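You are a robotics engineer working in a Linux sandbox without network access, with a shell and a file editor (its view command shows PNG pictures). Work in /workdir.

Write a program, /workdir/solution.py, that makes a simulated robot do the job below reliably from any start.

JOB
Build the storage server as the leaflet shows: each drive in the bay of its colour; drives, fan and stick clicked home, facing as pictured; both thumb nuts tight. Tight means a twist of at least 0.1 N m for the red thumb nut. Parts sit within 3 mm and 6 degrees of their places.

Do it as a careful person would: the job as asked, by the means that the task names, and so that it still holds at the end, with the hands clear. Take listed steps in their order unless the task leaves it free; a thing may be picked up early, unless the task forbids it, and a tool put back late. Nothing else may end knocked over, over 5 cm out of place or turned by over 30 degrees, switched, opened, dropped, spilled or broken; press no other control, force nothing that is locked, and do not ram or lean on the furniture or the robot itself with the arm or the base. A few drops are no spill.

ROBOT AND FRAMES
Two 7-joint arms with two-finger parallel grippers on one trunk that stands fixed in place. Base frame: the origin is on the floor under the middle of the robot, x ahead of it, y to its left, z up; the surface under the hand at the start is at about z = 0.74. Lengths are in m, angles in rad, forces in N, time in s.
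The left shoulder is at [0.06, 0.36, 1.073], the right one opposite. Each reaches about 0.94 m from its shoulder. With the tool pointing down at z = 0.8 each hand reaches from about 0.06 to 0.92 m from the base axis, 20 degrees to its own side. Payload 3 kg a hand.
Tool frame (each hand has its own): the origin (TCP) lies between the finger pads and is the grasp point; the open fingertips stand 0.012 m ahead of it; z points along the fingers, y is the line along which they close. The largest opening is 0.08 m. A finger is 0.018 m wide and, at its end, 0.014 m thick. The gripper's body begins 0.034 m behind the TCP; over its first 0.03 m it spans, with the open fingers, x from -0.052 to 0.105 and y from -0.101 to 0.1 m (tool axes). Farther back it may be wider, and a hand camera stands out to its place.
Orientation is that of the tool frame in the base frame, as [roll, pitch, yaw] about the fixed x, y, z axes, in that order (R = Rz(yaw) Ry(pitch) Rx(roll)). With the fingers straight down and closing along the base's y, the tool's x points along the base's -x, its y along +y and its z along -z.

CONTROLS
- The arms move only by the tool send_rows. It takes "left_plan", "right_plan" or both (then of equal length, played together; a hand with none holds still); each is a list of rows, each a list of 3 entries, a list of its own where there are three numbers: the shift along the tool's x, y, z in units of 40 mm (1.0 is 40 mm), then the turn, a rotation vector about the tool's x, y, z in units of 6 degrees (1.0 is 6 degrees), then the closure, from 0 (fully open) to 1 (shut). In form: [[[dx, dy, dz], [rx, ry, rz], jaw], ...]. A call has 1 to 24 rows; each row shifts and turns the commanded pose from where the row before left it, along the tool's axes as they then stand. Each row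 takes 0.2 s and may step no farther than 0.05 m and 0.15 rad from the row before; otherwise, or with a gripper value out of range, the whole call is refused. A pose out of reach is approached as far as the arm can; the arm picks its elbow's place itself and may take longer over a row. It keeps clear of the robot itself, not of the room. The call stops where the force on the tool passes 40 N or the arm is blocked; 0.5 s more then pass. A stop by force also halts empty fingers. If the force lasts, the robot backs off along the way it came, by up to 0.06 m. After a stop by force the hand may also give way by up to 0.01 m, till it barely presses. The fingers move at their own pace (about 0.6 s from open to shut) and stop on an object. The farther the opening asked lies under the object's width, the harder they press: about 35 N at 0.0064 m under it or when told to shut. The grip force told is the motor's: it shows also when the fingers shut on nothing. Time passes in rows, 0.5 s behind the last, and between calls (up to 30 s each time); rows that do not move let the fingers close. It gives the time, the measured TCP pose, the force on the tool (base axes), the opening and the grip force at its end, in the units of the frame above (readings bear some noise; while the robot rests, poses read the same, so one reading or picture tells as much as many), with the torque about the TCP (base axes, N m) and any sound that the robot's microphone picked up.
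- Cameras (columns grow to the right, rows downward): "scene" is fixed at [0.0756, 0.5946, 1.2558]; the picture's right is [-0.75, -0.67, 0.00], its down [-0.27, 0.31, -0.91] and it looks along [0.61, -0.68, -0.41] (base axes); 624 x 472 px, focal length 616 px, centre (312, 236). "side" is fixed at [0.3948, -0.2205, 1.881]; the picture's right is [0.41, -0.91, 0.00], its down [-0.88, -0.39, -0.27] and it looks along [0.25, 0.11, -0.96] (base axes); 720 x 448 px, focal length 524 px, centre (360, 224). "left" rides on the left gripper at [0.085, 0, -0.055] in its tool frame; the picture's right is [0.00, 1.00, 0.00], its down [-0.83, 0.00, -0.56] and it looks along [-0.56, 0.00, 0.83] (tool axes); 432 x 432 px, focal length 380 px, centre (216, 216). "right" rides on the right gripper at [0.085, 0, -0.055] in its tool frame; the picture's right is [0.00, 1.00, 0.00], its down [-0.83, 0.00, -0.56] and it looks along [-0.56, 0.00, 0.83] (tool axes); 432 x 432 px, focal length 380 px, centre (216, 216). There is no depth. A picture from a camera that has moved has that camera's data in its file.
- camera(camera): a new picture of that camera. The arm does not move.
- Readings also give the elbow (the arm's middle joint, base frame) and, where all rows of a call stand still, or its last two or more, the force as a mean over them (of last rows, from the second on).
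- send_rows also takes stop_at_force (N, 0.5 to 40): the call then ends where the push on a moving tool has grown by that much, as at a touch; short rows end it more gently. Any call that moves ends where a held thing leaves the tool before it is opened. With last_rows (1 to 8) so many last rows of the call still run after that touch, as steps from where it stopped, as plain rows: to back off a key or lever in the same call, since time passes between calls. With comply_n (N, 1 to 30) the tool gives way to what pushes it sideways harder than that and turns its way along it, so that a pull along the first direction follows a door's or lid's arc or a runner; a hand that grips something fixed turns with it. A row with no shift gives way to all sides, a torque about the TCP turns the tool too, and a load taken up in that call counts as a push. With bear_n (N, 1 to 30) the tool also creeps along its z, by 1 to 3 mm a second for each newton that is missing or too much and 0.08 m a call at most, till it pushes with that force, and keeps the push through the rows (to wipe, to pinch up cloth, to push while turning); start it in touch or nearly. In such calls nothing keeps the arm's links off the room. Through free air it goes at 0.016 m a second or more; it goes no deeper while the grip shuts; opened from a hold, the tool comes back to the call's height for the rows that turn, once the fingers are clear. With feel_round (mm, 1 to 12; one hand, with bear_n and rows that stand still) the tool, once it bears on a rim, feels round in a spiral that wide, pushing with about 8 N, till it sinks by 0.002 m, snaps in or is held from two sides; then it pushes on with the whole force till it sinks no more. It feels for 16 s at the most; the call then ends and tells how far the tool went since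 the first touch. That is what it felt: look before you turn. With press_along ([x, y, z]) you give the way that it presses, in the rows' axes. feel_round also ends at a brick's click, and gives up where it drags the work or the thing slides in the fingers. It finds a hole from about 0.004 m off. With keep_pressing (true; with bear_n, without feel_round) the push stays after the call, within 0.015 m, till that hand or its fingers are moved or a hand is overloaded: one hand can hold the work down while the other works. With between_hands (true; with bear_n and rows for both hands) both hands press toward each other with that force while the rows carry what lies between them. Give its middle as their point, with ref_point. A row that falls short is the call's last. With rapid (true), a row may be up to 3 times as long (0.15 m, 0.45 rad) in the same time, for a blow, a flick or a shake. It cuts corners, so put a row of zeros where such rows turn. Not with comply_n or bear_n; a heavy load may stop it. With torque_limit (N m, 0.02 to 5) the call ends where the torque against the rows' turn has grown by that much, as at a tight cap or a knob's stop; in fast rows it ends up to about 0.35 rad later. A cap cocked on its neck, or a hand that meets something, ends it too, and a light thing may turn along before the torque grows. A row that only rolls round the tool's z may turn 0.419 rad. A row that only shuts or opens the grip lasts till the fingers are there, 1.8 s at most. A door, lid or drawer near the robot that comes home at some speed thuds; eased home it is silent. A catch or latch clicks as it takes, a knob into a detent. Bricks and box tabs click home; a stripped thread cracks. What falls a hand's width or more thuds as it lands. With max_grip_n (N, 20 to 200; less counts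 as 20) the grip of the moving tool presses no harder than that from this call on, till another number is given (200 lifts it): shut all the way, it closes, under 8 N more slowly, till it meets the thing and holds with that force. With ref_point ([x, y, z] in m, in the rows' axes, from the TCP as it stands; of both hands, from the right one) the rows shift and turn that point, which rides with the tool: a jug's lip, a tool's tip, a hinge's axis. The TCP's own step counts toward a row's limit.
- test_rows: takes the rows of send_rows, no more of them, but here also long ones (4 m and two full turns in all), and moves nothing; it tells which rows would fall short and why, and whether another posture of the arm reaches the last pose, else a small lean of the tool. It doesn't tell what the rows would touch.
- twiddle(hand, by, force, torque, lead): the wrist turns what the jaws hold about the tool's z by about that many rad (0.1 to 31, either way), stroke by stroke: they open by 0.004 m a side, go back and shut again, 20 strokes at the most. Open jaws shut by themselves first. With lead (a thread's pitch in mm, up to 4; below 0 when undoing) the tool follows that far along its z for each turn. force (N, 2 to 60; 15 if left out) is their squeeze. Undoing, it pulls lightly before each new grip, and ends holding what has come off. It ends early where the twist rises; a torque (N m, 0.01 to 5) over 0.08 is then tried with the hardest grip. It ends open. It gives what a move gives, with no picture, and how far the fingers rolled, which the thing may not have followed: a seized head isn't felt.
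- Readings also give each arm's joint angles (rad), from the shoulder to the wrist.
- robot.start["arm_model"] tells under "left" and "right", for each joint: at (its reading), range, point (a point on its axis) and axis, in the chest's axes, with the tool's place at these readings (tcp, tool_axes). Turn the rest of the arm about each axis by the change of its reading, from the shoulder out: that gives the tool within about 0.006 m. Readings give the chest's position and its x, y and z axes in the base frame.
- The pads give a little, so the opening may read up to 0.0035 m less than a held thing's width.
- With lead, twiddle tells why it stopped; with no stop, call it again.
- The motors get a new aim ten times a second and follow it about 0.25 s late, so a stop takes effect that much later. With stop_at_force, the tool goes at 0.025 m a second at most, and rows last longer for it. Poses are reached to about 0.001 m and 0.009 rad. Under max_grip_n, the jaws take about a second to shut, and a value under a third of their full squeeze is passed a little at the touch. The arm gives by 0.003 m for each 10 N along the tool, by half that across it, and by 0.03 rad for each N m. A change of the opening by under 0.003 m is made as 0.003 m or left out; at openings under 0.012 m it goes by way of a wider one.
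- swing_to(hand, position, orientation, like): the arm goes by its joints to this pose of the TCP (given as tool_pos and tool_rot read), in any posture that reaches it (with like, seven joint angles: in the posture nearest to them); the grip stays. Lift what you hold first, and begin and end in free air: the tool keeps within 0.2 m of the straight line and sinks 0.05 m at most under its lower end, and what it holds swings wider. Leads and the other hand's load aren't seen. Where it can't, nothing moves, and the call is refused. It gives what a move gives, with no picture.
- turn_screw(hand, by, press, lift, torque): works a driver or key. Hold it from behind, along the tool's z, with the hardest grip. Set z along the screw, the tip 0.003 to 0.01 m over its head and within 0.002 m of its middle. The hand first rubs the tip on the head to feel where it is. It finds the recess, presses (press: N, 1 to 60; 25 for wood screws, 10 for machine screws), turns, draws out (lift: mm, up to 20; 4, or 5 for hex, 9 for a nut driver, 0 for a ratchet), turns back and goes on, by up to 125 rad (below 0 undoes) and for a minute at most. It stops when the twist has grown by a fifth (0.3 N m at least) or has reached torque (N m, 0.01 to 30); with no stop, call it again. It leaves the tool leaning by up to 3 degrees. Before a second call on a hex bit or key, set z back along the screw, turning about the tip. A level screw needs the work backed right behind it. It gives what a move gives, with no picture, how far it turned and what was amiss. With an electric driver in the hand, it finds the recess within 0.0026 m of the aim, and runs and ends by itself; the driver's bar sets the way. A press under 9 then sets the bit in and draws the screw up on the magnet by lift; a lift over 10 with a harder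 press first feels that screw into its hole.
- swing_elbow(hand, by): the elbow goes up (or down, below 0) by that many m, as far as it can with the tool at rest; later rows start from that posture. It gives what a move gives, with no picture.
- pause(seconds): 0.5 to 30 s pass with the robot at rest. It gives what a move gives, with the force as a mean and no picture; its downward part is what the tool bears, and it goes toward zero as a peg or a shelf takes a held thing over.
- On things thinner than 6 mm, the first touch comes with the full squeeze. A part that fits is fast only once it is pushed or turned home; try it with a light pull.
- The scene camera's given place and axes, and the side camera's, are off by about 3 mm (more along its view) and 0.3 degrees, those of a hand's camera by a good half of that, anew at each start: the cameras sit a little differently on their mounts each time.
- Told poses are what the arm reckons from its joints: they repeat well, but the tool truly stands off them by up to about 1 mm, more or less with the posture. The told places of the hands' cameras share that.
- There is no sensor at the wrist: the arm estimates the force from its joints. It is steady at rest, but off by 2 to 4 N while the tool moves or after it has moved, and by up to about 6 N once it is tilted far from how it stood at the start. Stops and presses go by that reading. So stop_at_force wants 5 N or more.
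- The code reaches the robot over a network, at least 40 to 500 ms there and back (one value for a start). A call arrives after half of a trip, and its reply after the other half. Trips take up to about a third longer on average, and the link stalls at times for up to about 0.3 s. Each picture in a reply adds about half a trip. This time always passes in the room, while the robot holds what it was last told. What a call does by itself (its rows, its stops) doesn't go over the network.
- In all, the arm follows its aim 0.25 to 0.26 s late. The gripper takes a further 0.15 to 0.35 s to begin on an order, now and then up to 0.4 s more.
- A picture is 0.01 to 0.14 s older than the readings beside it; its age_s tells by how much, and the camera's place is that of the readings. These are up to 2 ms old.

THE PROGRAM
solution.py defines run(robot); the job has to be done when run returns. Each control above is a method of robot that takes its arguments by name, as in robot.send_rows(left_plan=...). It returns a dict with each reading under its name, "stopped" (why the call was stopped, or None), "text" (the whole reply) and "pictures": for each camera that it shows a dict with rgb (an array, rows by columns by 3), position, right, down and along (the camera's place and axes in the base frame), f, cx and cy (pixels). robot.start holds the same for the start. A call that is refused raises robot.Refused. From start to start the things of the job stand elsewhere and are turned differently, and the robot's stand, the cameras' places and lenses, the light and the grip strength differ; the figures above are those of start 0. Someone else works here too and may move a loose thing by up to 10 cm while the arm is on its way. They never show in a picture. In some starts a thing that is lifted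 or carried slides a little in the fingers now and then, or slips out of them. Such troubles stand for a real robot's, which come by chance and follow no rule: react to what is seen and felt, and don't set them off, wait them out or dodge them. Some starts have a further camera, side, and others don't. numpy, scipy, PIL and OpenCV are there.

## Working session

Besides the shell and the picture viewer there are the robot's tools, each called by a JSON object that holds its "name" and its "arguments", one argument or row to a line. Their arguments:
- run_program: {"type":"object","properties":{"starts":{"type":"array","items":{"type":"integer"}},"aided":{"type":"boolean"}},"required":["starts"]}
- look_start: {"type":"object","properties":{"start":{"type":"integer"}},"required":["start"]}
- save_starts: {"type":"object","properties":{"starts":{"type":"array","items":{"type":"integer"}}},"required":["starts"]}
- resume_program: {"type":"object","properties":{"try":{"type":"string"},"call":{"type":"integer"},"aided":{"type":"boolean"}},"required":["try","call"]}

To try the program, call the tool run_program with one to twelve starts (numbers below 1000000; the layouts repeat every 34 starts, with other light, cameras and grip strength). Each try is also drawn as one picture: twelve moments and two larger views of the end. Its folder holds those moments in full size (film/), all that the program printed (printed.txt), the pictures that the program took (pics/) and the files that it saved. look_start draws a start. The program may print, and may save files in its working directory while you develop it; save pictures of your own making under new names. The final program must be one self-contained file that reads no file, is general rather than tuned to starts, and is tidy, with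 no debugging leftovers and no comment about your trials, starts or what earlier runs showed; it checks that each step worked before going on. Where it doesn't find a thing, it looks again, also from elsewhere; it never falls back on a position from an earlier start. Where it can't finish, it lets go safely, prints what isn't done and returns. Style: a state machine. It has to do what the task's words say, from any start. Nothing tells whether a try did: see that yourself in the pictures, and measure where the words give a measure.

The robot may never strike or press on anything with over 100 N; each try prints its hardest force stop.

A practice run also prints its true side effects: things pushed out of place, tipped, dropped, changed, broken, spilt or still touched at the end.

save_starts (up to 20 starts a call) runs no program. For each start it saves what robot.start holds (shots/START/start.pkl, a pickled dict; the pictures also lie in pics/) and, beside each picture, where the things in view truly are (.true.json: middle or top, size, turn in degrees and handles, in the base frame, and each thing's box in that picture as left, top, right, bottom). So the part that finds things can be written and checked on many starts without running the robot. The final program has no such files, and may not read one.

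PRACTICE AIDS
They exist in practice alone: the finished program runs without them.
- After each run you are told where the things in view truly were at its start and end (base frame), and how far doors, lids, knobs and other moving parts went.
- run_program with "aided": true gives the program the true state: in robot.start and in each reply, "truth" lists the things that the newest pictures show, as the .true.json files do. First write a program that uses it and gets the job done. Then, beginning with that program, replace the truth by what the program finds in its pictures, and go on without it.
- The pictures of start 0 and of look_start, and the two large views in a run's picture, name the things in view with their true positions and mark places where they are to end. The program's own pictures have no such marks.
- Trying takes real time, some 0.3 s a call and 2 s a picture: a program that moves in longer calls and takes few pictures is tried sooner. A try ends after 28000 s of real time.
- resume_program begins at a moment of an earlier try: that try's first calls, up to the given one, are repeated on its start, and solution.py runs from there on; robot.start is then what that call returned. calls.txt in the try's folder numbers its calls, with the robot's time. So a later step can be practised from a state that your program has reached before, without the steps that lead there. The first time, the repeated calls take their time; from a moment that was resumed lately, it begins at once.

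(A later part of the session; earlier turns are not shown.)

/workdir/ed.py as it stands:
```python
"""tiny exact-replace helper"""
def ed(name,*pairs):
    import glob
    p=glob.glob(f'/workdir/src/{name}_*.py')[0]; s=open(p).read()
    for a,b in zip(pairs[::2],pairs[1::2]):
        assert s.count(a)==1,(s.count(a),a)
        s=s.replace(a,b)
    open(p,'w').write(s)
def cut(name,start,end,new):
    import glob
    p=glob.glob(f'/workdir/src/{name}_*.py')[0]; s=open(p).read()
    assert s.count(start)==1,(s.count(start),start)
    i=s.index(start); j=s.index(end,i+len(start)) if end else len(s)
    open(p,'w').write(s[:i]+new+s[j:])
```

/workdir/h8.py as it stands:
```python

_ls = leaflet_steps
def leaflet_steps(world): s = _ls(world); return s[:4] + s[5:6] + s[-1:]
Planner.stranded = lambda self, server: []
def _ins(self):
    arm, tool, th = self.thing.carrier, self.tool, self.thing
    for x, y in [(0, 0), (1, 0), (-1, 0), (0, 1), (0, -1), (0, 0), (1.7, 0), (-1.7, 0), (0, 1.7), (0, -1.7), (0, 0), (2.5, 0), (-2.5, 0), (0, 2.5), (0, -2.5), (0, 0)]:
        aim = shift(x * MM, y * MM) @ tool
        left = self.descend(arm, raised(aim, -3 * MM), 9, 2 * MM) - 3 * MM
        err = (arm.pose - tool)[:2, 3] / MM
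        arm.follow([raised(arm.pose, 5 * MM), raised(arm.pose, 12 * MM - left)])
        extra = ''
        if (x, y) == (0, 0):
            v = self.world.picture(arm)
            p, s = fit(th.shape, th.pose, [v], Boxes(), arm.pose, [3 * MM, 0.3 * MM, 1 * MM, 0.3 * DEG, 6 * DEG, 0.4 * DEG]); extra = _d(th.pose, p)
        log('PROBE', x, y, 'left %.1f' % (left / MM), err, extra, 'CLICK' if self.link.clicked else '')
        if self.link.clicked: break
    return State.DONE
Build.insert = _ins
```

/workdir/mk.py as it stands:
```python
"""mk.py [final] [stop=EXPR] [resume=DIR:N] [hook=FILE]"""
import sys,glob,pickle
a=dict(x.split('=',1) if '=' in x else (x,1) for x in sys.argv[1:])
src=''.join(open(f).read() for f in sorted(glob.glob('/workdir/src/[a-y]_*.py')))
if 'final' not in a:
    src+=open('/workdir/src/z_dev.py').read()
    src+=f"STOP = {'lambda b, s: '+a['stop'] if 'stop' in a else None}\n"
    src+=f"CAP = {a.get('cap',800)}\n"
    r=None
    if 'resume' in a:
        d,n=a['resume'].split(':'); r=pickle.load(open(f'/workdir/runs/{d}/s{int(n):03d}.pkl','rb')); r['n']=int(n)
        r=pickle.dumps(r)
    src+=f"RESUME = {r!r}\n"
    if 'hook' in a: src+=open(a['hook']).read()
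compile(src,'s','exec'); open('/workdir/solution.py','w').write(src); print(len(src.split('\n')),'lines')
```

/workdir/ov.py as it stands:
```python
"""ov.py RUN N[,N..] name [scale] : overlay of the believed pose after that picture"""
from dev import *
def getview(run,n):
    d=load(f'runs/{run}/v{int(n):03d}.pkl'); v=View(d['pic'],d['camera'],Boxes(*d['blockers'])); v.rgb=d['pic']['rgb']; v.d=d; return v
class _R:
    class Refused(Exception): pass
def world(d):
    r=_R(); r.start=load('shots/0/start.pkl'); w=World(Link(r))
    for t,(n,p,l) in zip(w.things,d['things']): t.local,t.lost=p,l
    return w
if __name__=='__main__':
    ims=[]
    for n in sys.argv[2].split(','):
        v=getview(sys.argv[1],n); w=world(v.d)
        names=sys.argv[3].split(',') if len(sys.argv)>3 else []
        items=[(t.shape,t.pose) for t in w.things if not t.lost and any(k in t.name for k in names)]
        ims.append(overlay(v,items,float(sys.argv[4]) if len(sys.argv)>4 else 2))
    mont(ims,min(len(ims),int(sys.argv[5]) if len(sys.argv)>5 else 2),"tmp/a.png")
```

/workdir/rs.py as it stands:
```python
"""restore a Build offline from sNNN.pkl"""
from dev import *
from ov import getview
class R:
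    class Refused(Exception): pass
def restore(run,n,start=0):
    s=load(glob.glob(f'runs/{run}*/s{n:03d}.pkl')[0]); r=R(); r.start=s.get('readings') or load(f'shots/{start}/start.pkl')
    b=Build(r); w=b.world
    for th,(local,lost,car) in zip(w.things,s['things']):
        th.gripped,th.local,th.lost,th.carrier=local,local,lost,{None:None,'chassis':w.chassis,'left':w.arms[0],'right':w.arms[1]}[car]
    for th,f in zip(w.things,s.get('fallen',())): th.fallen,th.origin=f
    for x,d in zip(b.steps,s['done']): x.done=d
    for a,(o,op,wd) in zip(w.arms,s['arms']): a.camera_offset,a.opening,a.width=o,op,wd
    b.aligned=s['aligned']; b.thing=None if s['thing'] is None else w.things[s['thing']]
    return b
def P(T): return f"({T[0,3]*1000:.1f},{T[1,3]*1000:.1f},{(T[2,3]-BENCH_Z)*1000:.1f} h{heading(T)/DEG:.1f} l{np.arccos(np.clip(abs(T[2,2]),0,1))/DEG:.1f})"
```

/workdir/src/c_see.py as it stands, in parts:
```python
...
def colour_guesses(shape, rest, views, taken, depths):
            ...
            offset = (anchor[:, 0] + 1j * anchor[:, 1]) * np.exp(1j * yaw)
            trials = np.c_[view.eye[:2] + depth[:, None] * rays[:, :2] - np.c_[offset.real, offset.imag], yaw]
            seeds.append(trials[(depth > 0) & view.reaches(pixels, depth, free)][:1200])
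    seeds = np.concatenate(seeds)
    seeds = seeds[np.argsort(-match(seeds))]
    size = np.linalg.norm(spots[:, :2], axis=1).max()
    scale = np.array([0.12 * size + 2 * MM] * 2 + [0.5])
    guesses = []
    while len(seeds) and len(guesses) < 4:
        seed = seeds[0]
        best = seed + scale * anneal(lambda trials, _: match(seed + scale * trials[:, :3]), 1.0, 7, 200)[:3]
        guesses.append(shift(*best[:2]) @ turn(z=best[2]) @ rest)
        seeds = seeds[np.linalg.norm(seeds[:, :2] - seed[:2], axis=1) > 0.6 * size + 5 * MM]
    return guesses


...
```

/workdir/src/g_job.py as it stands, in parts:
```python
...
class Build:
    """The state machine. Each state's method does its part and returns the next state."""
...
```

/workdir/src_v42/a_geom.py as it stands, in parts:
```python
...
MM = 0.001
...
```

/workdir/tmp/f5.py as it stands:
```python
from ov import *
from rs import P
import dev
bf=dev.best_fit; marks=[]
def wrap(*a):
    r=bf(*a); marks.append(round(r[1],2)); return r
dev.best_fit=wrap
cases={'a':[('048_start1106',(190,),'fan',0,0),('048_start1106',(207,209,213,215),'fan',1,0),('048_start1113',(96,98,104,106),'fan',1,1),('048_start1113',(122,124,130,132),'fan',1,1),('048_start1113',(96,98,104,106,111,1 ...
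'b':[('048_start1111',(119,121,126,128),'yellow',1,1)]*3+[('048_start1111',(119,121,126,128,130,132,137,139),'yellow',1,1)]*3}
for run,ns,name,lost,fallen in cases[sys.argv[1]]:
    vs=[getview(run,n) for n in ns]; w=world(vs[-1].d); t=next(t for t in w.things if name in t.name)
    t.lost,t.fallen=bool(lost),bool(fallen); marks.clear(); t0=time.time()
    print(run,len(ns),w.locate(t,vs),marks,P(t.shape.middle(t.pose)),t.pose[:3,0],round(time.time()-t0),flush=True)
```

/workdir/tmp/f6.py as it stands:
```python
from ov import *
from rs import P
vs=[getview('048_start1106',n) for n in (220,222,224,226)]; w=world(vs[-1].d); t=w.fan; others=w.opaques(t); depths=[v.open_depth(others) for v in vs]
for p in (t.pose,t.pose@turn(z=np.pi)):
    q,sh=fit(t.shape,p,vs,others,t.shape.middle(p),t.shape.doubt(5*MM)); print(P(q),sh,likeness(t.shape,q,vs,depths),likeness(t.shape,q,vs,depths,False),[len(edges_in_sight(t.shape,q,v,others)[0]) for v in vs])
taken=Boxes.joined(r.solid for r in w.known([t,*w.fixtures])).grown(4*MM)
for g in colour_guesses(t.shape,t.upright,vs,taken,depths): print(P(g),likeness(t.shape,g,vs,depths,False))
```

```bash
cd /workdir; sed -n '332,356p' runs/048_start1106/log.txt | grep "picture\|locate" | cut -c1-70; sed -i 's/(220,222,224,226)/(213,215,220,222)/; s/^taken=.*/taken=Boxes.joined([w.solids(t,*w.fixtures).grown(4*MM),w.opaques(t,w.rack,w.panel_rack)])/' tmp/f6.py;  PYTHONPATH=$PYTHONPATH:. python tmp/f6.py
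```

```text
   #207 picture left
   #209 picture left
      locate fan False [0.4, 0.33, 0.38, 0.43] (751.8,299.5,0.3 h-89.6
   #213 picture left
   #215 picture left
   #220 picture right
   #222 picture right
      locate fan False [0.12, 0.38, 0.41, 0.23] (751.8,299.5,0.3 h-89.
(752.0,299.7,1.5 h-89.1 l1.0) 0.7509105795512561 0.6624737008318844 0.6624737008318844 [103, 17, 0, 0]
(752.2,299.9,1.1 h91.1 l1.2) 0.6831308720633783 0.656742870035488 0.656742870035488 [76, 16, 0, 0]
(911.9,-104.9,-0.0 h-162.5 l0.0) 0.7538678230063881
(911.9,-103.2,0.0 h-162.4 l0.0) 0.7540484649337268
(860.4,-529.8,-0.0 h-163.3 l0.0) 0.714532951955542
(743.1,298.6,-0.0 h93.2 l0.0) 0.6896283169390466
```

{"name": "run_program", "arguments": {
  "starts": [1114,1102,1109]
}}

```text
start 1114: the program ran to its end; ended at 202 s after 74 calls; force stops 0; side effects: wnas blue is still touched; picture: runs/050_start1114/film.png
truly, at the start (base frame, m): server chassis middle [0.702, -0.036, 0.812], turned -93.0 degrees; dust filter middle [0.725, 0.245, 0.792], turned -90.0 degrees; clear side panel middle [0.586, -0.32, 0.795], turned -90.0 degrees; clear side panel middle [0.634, -0.32, 0.795], turned -90.0 degrees; server lid middle [0.8, -0.345, 0.754], turned 87.0 degrees; red taped drive middle [0.61, 0.211, 0.794], turned -90.0 degrees; yellow taped drive middle [0.61, 0.305, 0.794], turned -90.0 degrees; green taped drive middle [0.61, 0.164, 0.794], turned -90.0 degrees; blue taped drive middle [0.61, 0.258, 0.794], turned -90.0 degrees; server fan middle [0.686, 0.384, 0.755], turned 90.0 degrees; red thumb nut middle [0.853, 0.109, 0.747], turned -140.0 degrees; red thumb nut middle [0.843, 0.065, 0.747], turned 117.0 degrees; purple boot stick middle [0.71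, 0.305, 0.765], turned -90.0 degrees
truly, at the end (base frame, m): server chassis middle [0.605, -0.03, 0.812], turned -89.0 degrees; dust filter middle [0.725, 0.245, 0.792], turned -90.0 degrees; clear side panel middle [0.586, -0.32, 0.795], turned -90.0 degrees; clear side panel middle [0.634, -0.32, 0.795], turned -90.0 degrees; server lid middle [0.8, -0.345, 0.754], turned 87.0 degrees; red taped drive middle [0.61, 0.211, 0.794], turned -90.0 degrees; yellow taped drive middle [0.61, 0.305, 0.794], turned -90.0 degrees; green taped drive middle [0.61, 0.164, 0.794], turned -90.0 degrees; blue taped drive middle [0.62, -0.078, 0.83], turned -89.0 degrees; server fan middle [0.686, 0.384, 0.755], turned 90.0 degrees; red thumb nut middle [0.853, 0.109, 0.747], turned -140.0 degrees; red thumb nut middle [0.843, 0.065, 0.747], turned 117.0 degrees; purple boot stick middle [0.71, 0.305, 0.765], turned -90.0 degrees; leaflet middle [1.005, -0.066, 0.873], turned -87.0 degrees

start 1102: the program ran to its end; ended at 224 s after 90 calls; force stops 0; side effects: wnas blue is still touched; picture: runs/050_start1102/film.png
truly, at the start (base frame, m): server chassis middle [0.728, -0.042, 0.812], turned -85.0 degrees; dust filter middle [0.725, 0.245, 0.792], turned -90.0 degrees; clear side panel middle [0.586, -0.32, 0.795], turned -90.0 degrees; clear side panel middle [0.634, -0.32, 0.795], turned -90.0 degrees; server lid middle [0.789, -0.357, 0.754], turned 74.0 degrees; red taped drive middle [0.61, 0.211, 0.794], turned -90.0 degrees; yellow taped drive middle [0.61, 0.305, 0.794], turned -90.0 degrees; green taped drive middle [0.61, 0.164, 0.794], turned -90.0 degrees; blue taped drive middle [0.61, 0.258, 0.794], turned -90.0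 degrees; server fan middle [0.827, 0.153, 0.752], turned -10.0 degrees; red thumb nut middle [0.565, -0.147, 0.747], turned -124.0 degrees; red thumb nut middle [0.53, -0.316, 0.747], turned 80.0 degrees; purple boot stick middle [0.71, 0.305, 0.765], turned -90.0 degrees
truly, at the end (base frame, m): server chassis middle [0.606, -0.033, 0.812], turned -89.0 degrees; dust filter middle [0.725, 0.245, 0.792], turned -90.0 degrees; clear side panel middle [0.586, -0.32, 0.795], turned -90.0 degrees; clear side panel middle [0.634, -0.32, 0.795], turned -90.0 degrees; server lid middle [0.789, -0.357, 0.754], turned 74.0 degrees; red taped drive middle [0.61, 0.211, 0.794], turned -90.0 degrees; yellow taped drive middle [0.61, 0.305, 0.794], turned -90.0 degrees; green taped drive middle [0.61, 0.164, 0.794], turned -90.0 degrees; blue taped drive middle [0.621, -0.08, 0.83], turned -90.0 degrees; server fan middle [0.827, 0.153, 0.752], turned -10.0 degrees; red thumb nut middle [0.698, -0.35, 0.747], turned -123.0 degrees; red thumb nut middle [0.53, -0.316, 0.747], turned 80.0 degrees; purple boot stick middle [0.71, 0.305, 0.765], turned -90.0 degrees; leaflet middle [1.008, -0.016, 0.873], turned -87.0 degrees

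start 1109: the program ran to its end; ended at 253 s after 92 calls; force stops 0; side effects: wnas blue is still touched; picture: runs/050_start1109/film.png
truly, at the start (base frame, m): server chassis middle [0.755, -0.062, 0.812], turned -100.0 degrees; dust filter middle [0.775, 0.195, 0.792], turned -90.0 degrees; clear side panel middle [0.636, -0.37, 0.795], turned -90.0 degrees; clear side panel middle [0.684, -0.37, 0.795], turned -90.0 degrees; server lid middle [0.822, -0.377, 0.754], turned -85.0 degrees; red taped drive middle [0.66, 0.161, 0.794], turned -90.0 degrees; yellow taped drive middle [0.66, 0.255, 0.794], turned -90.0 degrees; green taped drive middle [0.66, 0.114, 0.794], turned -90.0 degrees; blue taped drive middle [0.66, 0.208, 0.794], turned -90.0 degrees; server fan middle [0.888, 0.224, 0.752], turned -128.0 degrees; red thumb nut middle [0.605, -0.066, 0.747], turned 53.0 degrees; red thumb nut middle [0.892, -0.117, 0.747], turned -8.0 degrees; purple boot stick middle [0.76, 0.255, 0.765], turned -90.0 degrees
truly, at the end (base frame, m): server chassis middle [0.654, -0.078, 0.812], turned -90.0 degrees; dust filter middle [0.775, 0.195, 0.792], turned -90.0 degrees; clear side panel middle [0.636, -0.37, 0.795], turned -90.0 degrees; clear side panel middle [0.684, -0.37, 0.795], turned -90.0 degrees; server lid middle [0.822, -0.377, 0.754], turned -85.0 degrees; red taped drive middle [0.66, 0.161, 0.794], turned -90.0 degrees; yellow taped drive middle [0.66, 0.255, 0.794], turned -90.0 degrees; green taped drive middle [0.66, 0.114, 0.794], turned -90.0 degrees; blue taped drive middle [0.668, -0.125, 0.829], turned -90.0 degrees; server fan middle [0.888, 0.224, 0.752], turned -128.0 degrees; red thumb nut middle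 [0.647, -0.523, 0.747], turned 53.0 degrees; red thumb nut middle [0.892, -0.117, 0.747], turned -8.0 degrees; purple boot stick middle [0.76, 0.255, 0.765], turned -90.0 degrees; leaflet middle [1.057, -0.119, 0.873], turned -92.0 degrees
```

```bash
cd /workdir; python - <<'E'
from ed import *
ed('c','''    while len(seeds) and len(guesses) < 4:''','''    while len(seeds) and len(guesses) < 5:''',
'''        seeds = seeds[np.linalg.norm(seeds[:, :2] - seed[:2], axis=1) > 0.6 * size + 5 * MM]
''','''        seeds = seeds[np.linalg.norm(seeds[:, None, :2] - [seed[:2], best[:2]], axis=2).min(1) > 0.6 * size + 5 * MM]
''')
s=open('h8.py').read()
s=s.replace("def _ins(self):\n","_i0 = Build.insert\ndef _ins(self):\n    if self.thing is not self.world.stick: return _i0(self)\n"); open('h8.py','w').write(s)
E
sed -i "s/(207,209,213,215),'fan',1,0),/(213,215,220,222),'fan',1,0),('048_start1106',(213,215,220,222),'fan',1,1),('048_start1106',(231,233,235,237),'fan',1,0),/" tmp/f5.py; PYTHONPATH=$PYTHONPATH:. python tmp/f5.py a | cut -c1-200;  python mk.py hook=h8.py cap=350
```

```text
048_start1106 1 False [0.46, 0.48, 0.49, 0.42] (752.0,298.5,40.1 h0.0 l0.0) [ 0.01 -1.   -0.  ] 1
048_start1106 4 True [0.0, 0.41, 0.67] (751.5,299.1,40.7 h0.0 l0.0) [ 0.02 -1.   -0.02] 2
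048_start1106 4 True [0.0, 0.38, 0.67, 0.23, 0.0, 0.0, 0.0, 0.59] (751.8,299.4,40.7 h0.0 l0.0) [ 0.02 -1.   -0.02] 13
048_start1106 4 True [0.0, 0.36, 0.74] (751.9,299.9,40.5 h0.0 l0.0) [ 0.01 -1.   -0.01] 2
048_start1113 4 True [0.0, 0.35, 0.69, 0.26, 0.27, 0.37, 0.0, 0.48] (849.6,337.9,40.4 h0.0 l0.0) [0.02 1.   0.01] 14
048_start1113 4 True [0.0, 0.36, 0.7, 0.26, 0.27, 0.46, 0.0, 0.65] (845.1,336.7,40.3 h0.0 l0.0) [0.01 1.   0.01] 13
048_start1113 8 True [0.0, 0.33, 0.66, 0.22, 0.27, 0.0, 0.0, 0.57] (845.6,336.6,40.3 h0.0 l0.0) [0.02 1.   0.02] 23
2446 lines
```

{"name": "run_program", "arguments": {
  "starts": [1114,1102,1109]
}}

```text
start 1114: the program ran to its end; ended at 485 s after 176 calls; force stops 0; side effects: wnas stick is still touched; picture: runs/051_start1114/film.png
truly, at the start (base frame, m): server chassis middle [0.702, -0.036, 0.812], turned -93.0 degrees; dust filter middle [0.725, 0.245, 0.792], turned -90.0 degrees; clear side panel middle [0.586, -0.32, 0.795], turned -90.0 degrees; clear side panel middle [0.634, -0.32, 0.795], turned -90.0 degrees; server lid middle [0.8, -0.345, 0.754], turned 87.0 degrees; red taped drive middle [0.61, 0.211, 0.794], turned -90.0 degrees; yellow taped drive middle [0.61, 0.305, 0.794], turned -90.0 degrees; green taped drive middle [0.61, 0.164, 0.794], turned -90.0 degrees; blue taped drive middle [0.61, 0.258, 0.794], turned -90.0 degrees; server fan middle [0.686, 0.384, 0.755], turned 90.0 degrees; red thumb nut middle [0.853, 0.109, 0.747], turned -140.0 degrees; red thumb nut middle [0.843, 0.065, 0.747], turned 117.0 degrees; purple boot stick middle [0.71, 0.305, 0.765], turned -90.0 degrees
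truly, at the end (base frame, m): server chassis middle [0.603, -0.029, 0.812], turned -90.0 degrees; dust filter middle [0.617, 0.056, 0.816], turned -90.0 degrees; clear side panel middle [0.586, -0.32, 0.795], turned -90.0 degrees; clear side panel middle [0.634, -0.32, 0.795], turned -90.0 degrees; server lid middle [0.8, -0.345, 0.754], turned 87.0 degrees; red taped drive middle [0.616, 0.019, 0.82], turned -90.0 degrees; yellow taped drive middle [0.617, -0.013, 0.82], turned -90.0 degrees; green taped drive middle [0.617, -0.045, 0.82], turned -89.0 degrees; blue taped drive middle [0.617, -0.077, 0.82], turned -89.0 degrees; server fan middle [0.686, 0.384, 0.755], turned 90.0 degrees; red thumb nut middle [0.853, 0.109, 0.747], turned -140.0 degrees; red thumb nut middle [0.843, 0.065, 0.747], turned 117.0 degrees; purple boot stick middle [0.539, -0.115, 0.8], turned -90.0 degrees

start 1102: the program ran to its end; ended at 582 s after 219 calls; force stops 0; side effects: wnas stick is still touched; picture: runs/051_start1102/film.png
truly, at the start (base frame, m): server chassis middle [0.728, -0.042, 0.812], turned -85.0 degrees; dust filter middle [0.725, 0.245, 0.792], turned -90.0 degrees; clear side panel middle [0.586, -0.32, 0.795], turned -90.0 degrees; clear side panel middle [0.634, -0.32, 0.795], turned -90.0 degrees; server lid middle [0.789, -0.357, 0.754], turned 74.0 degrees; red taped drive middle [0.61, 0.211, 0.794], turned -90.0 degrees; yellow taped drive middle [0.61, 0.305, 0.794], turned -90.0 degrees; green taped drive middle [0.61, 0.164, 0.794], turned -90.0 degrees; blue taped drive middle [0.61, 0.258, 0.794], turned -90.0 degrees; server fan middle [0.827, 0.153, 0.752], turned -10.0 degrees; red thumb nut middle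 [0.565, -0.147, 0.747], turned -124.0 degrees; red thumb nut middle [0.53, -0.316, 0.747], turned 80.0 degrees; purple boot stick middle [0.71, 0.305, 0.765], turned -90.0 degrees
truly, at the end (base frame, m): server chassis middle [0.604, -0.03, 0.812], turned -89.0 degrees; dust filter middle [0.617, 0.055, 0.816], turned -89.0 degrees; clear side panel middle [0.586, -0.32, 0.795], turned -90.0 degrees; clear side panel middle [0.634, -0.32, 0.795], turned -90.0 degrees; server lid middle [0.789, -0.357, 0.754], turned 74.0 degrees; red taped drive middle [0.617, 0.018, 0.82], turned -89.0 degrees; yellow taped drive middle [0.618, -0.014, 0.82], turned -89.0 degrees; green taped drive middle [0.619, -0.046, 0.82], turned -89.0 degrees; blue taped drive middle [0.619, -0.078, 0.82], turned -89.0 degrees; server fan middle [0.827, 0.153, 0.752], turned -10.0 degrees; red thumb nut middle [0.745, -0.379, 0.751], turned -134.0 degrees; red thumb nut middle [0.53, -0.316, 0.747], turned 80.0 degrees; purple boot stick middle [0.544, -0.116, 0.804], turned -88.0 degrees
CARRY: the thumb nut slipped out

start 1109: the program ran to its end; ended at 529 s after 191 calls; force stops 0; side effects: wnas stick is still touched; picture: runs/051_start1109/film.png
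truly, at the start (base frame, m): server chassis middle [0.755, -0.062, 0.812], turned -100.0 degrees; dust filter middle [0.775, 0.195, 0.792], turned -90.0 degrees; clear side panel middle [0.636, -0.37, 0.795], turned -90.0 degrees; clear side panel middle [0.684, -0.37, 0.795], turned -90.0 degrees; server lid middle [0.822, -0.377, 0.754], turned -85.0 degrees; red taped drive middle [0.66, 0.161, 0.794], turned -90.0 degrees; yellow taped drive middle [0.66, 0.255, 0.794], turned -90.0 degrees; green taped drive middle [0.66, 0.114, 0.794], turned -90.0 degrees; blue taped drive middle [0.66, 0.208, 0.794], turned -90.0 degrees; server fan middle [0.888, 0.224, 0.752], turned -128.0 degrees; red thumb nut middle [0.605, -0.066, 0.747], turned 53.0 degrees; red thumb nut middle [0.892, -0.117, 0.747], turned -8.0 degrees; purple boot stick middle [0.76, 0.255, 0.765], turned -90.0 degrees
truly, at the end (base frame, m): server chassis middle [0.653, -0.077, 0.812], turned -90.0 degrees; dust filter middle [0.668, 0.008, 0.816], turned -90.0 degrees; clear side panel middle [0.636, -0.37, 0.795], turned -90.0 degrees; clear side panel middle [0.684, -0.37, 0.795], turned -90.0 degrees; server lid middle [0.822, -0.377, 0.754], turned -85.0 degrees; red taped drive middle [0.667, -0.029, 0.82], turned -90.0 degrees; yellow taped drive middle [0.667, -0.061, 0.82], turned -90.0 degrees; green taped drive middle [0.667, -0.093, 0.82], turned -89.0 degrees; blue taped drive middle [0.667, -0.125, 0.82], turned -90.0 degrees; server fan middle [0.888, 0.224, 0.752], turned -128.0 degrees; red thumb nut middle [0.647, -0.523, 0.747], turned 53.0 degrees; red thumb nut middle [0.892, -0.117, 0.747], turned -8.0 degrees; purple boot stick middle [0.588, -0.161, 0.802],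 turned -90.0 degrees
```

```bash
cd /workdir && cp -r src src_v43 && grep PROBE runs/051_*/log.txt | cut -c1-200 | head -80; wc -l src/*.py
```

```text
runs/051_start1102/log.txt:PROBE 0 0 left 8.6 [0.5 0.1] [ 0.   0.9 -1. ][-1.1 -0.1  0.1] 
runs/051_start1102/log.txt:PROBE 1 0 left 8.3 [-1.  -0.2]  
runs/051_start1102/log.txt:PROBE -1 0 left 4.6 [-0.8  0.2]  
runs/051_start1102/log.txt:PROBE 0 1 left 8.4 [0.5 0.5]  
runs/051_start1102/log.txt:PROBE 0 -1 left 4.5 [-0.8 -0.5]  
runs/051_start1102/log.txt:PROBE 0 0 left 3.0 [ 0.8 -0.5] [-0.2 -2.7  1.5][-7.9  0.1 -0.1] 
runs/051_start1102/log.txt:PROBE 1.7 0 left 2.8 [ 0.8 -0.4]  
runs/051_start1102/log.txt:PROBE -1.7 0 left 7.4 [-2.3 -0.1]  
runs/051_start1102/log.txt:PROBE 0 1.7 left 5.0 [0.3 0.1]  
runs/051_start1102/log.txt:PROBE 0 -1.7 left 7.3 [-0.8 -1.7]  
runs/051_start1102/log.txt:PROBE 0 0 left 5.0 [ 0.3 -0.1] [0.3 0.3 0.3][-3.5 -0.1  0.1] 
runs/051_start1102/log.txt:PROBE 2.5 0 left 6.2 [ 1.9 -0.5]  
runs/051_start1102/log.txt:PROBE -2.5 0 left 7.2 [-2.3  0.1]  
runs/051_start1102/log.txt:PROBE 0 2.5 left 7.4 [0.6 2.7]  
runs/051_start1102/log.txt:PROBE 0 -2.5 left 7.0 [-0.1 -2.4]  
runs/051_start1102/log.txt:PROBE 0 0 left 3.0 [ 0.5 -0.2] [-0.1  2.2  0.1][-5.7  0.2  0. ] 
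runs/051_start1109/log.txt:PROBE 0 0 left 4.5 [-0.5 -0.8] [ 0.3 -1.  -1.2][-6.3 -0.6  0.2] 
runs/051_start1109/log.txt:PROBE 1 0 left 5.1 [-0.3 -0.7]  
runs/051_start1109/log.txt:PROBE -1 0 left 4.1 [-0.7 -0.6]  
runs/051_start1109/log.txt:PROBE 0 1 left 4.3 [-0.4 -0.9]  
runs/051_start1109/log.txt:PROBE 0 -1 left 4.8 [-0.4 -1.6]  
runs/051_start1109/log.txt:PROBE 0 0 left 4.3 [ 0.2 -0.5] [ 0.5 -2.  -0.6][-7.5 -0.9  0.3] 
runs/051_start1109/log.txt:PROBE 1.7 0 left 3.8 [ 0.2 -0.6]  
runs/051_start1109/log.txt:PROBE -1.7 0 left 3.7 [-1.1 -1. ]  
runs/051_start1109/log.txt:PROBE 0 1.7 left 8.1 [0.  1.6]  
runs/051_start1109/log.txt:PROBE 0 -1.7 left 4.5 [-0.5 -1.2]  
runs/051_start1109/log.txt:PROBE 0 0 left 4.1 [ 0.2 -0.2] [ 0.3 -1.8 -1. ][-7.7 -0.7  0.2] 
runs/051_start1109/log.txt:PROBE 2.5 0 left 7.9 [ 1.8 -0.5]  
runs/051_start1109/log.txt:PROBE -2.5 0 left 7.5 [-2.2 -0. ]  
runs/051_start1109/log.txt:PROBE 0 2.5 left 8.1 [-0.1  2.5]  
runs/051_start1109/log.txt:PROBE 0 -2.5 left 8.2 [-0.4 -2.6]  
runs/051_start1109/log.txt:PROBE 0 0 left 8.1 [0.4 0.3] [-0.2 -6.4  0.8][-17.2  -0.    0.1] 
runs/051_start1114/log.txt:PROBE 0 0 left 8.0 [-0.4 -0.6] [ 0.   0.3 -1.2][-2.7 -0.1  0.2] 
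runs/051_start1114/log.txt:PROBE 1 0 left 7.9 [-0.  0.]  
runs/051_start1114/log.txt:PROBE -1 0 left 5.9 [-1.4  0.4]  
runs/051_start1114/log.txt:PROBE 0 1 left 5.9 [-0.3  0.8]  
runs/051_start1114/log.txt:PROBE 0 -1 left 6.7 [-0.1  0.1]  
runs/051_start1114/log.txt:PROBE 0 0 left 6.7 [-0.3  0.4] [-0.2 -1.  -1.9][-4.1  0.3  0. ] 
runs/051_start1114/log.txt:PROBE 1.7 0 left 6.8 [0.9 0.4]  
runs/051_start1114/log.txt:PROBE -1.7 0 left 7.0 [-0.6  0.4]  
runs/051_start1114/log.txt:PROBE 0 1.7 left 6.9 [0.2 0.9]  
runs/051_start1114/log.txt:PROBE 0 -1.7 left 10.4 [ 0.6 -2.5]  
runs/051_start1114/log.txt:PROBE 0 0 left 7.4 [0.4 1.3] [ 0.1 -1.8 -2.7][-3.8 -0.4  0.2] 
runs/051_start1114/log.txt:PROBE 2.5 0 left 10.3 [2.2 0.6]  
runs/051_start1114/log.txt:PROBE -2.5 0 left 10.7 [-2.2 -0.2]  
runs/051_start1114/log.txt:PROBE 0 2.5 left 6.8 [-0.   1.3]  
runs/051_start1114/log.txt:PROBE 0 -2.5 left 10.7 [-0.7 -3.4]  
runs/051_start1114/log.txt:PROBE 0 0 left 7.9 [0.2 1. ] [ 0.  -5.9 -0.1][-9.9 -0.1  0.1] 
   153 src/a_geom.py
   222 src/b_arm.py
   431 src/c_see.py
   195 src/d_shapes.py
   351 src/e_world.py
   391 src/f_plan.py
   586 src/g_job.py
    92 src/z_dev.py
  2421 total
```

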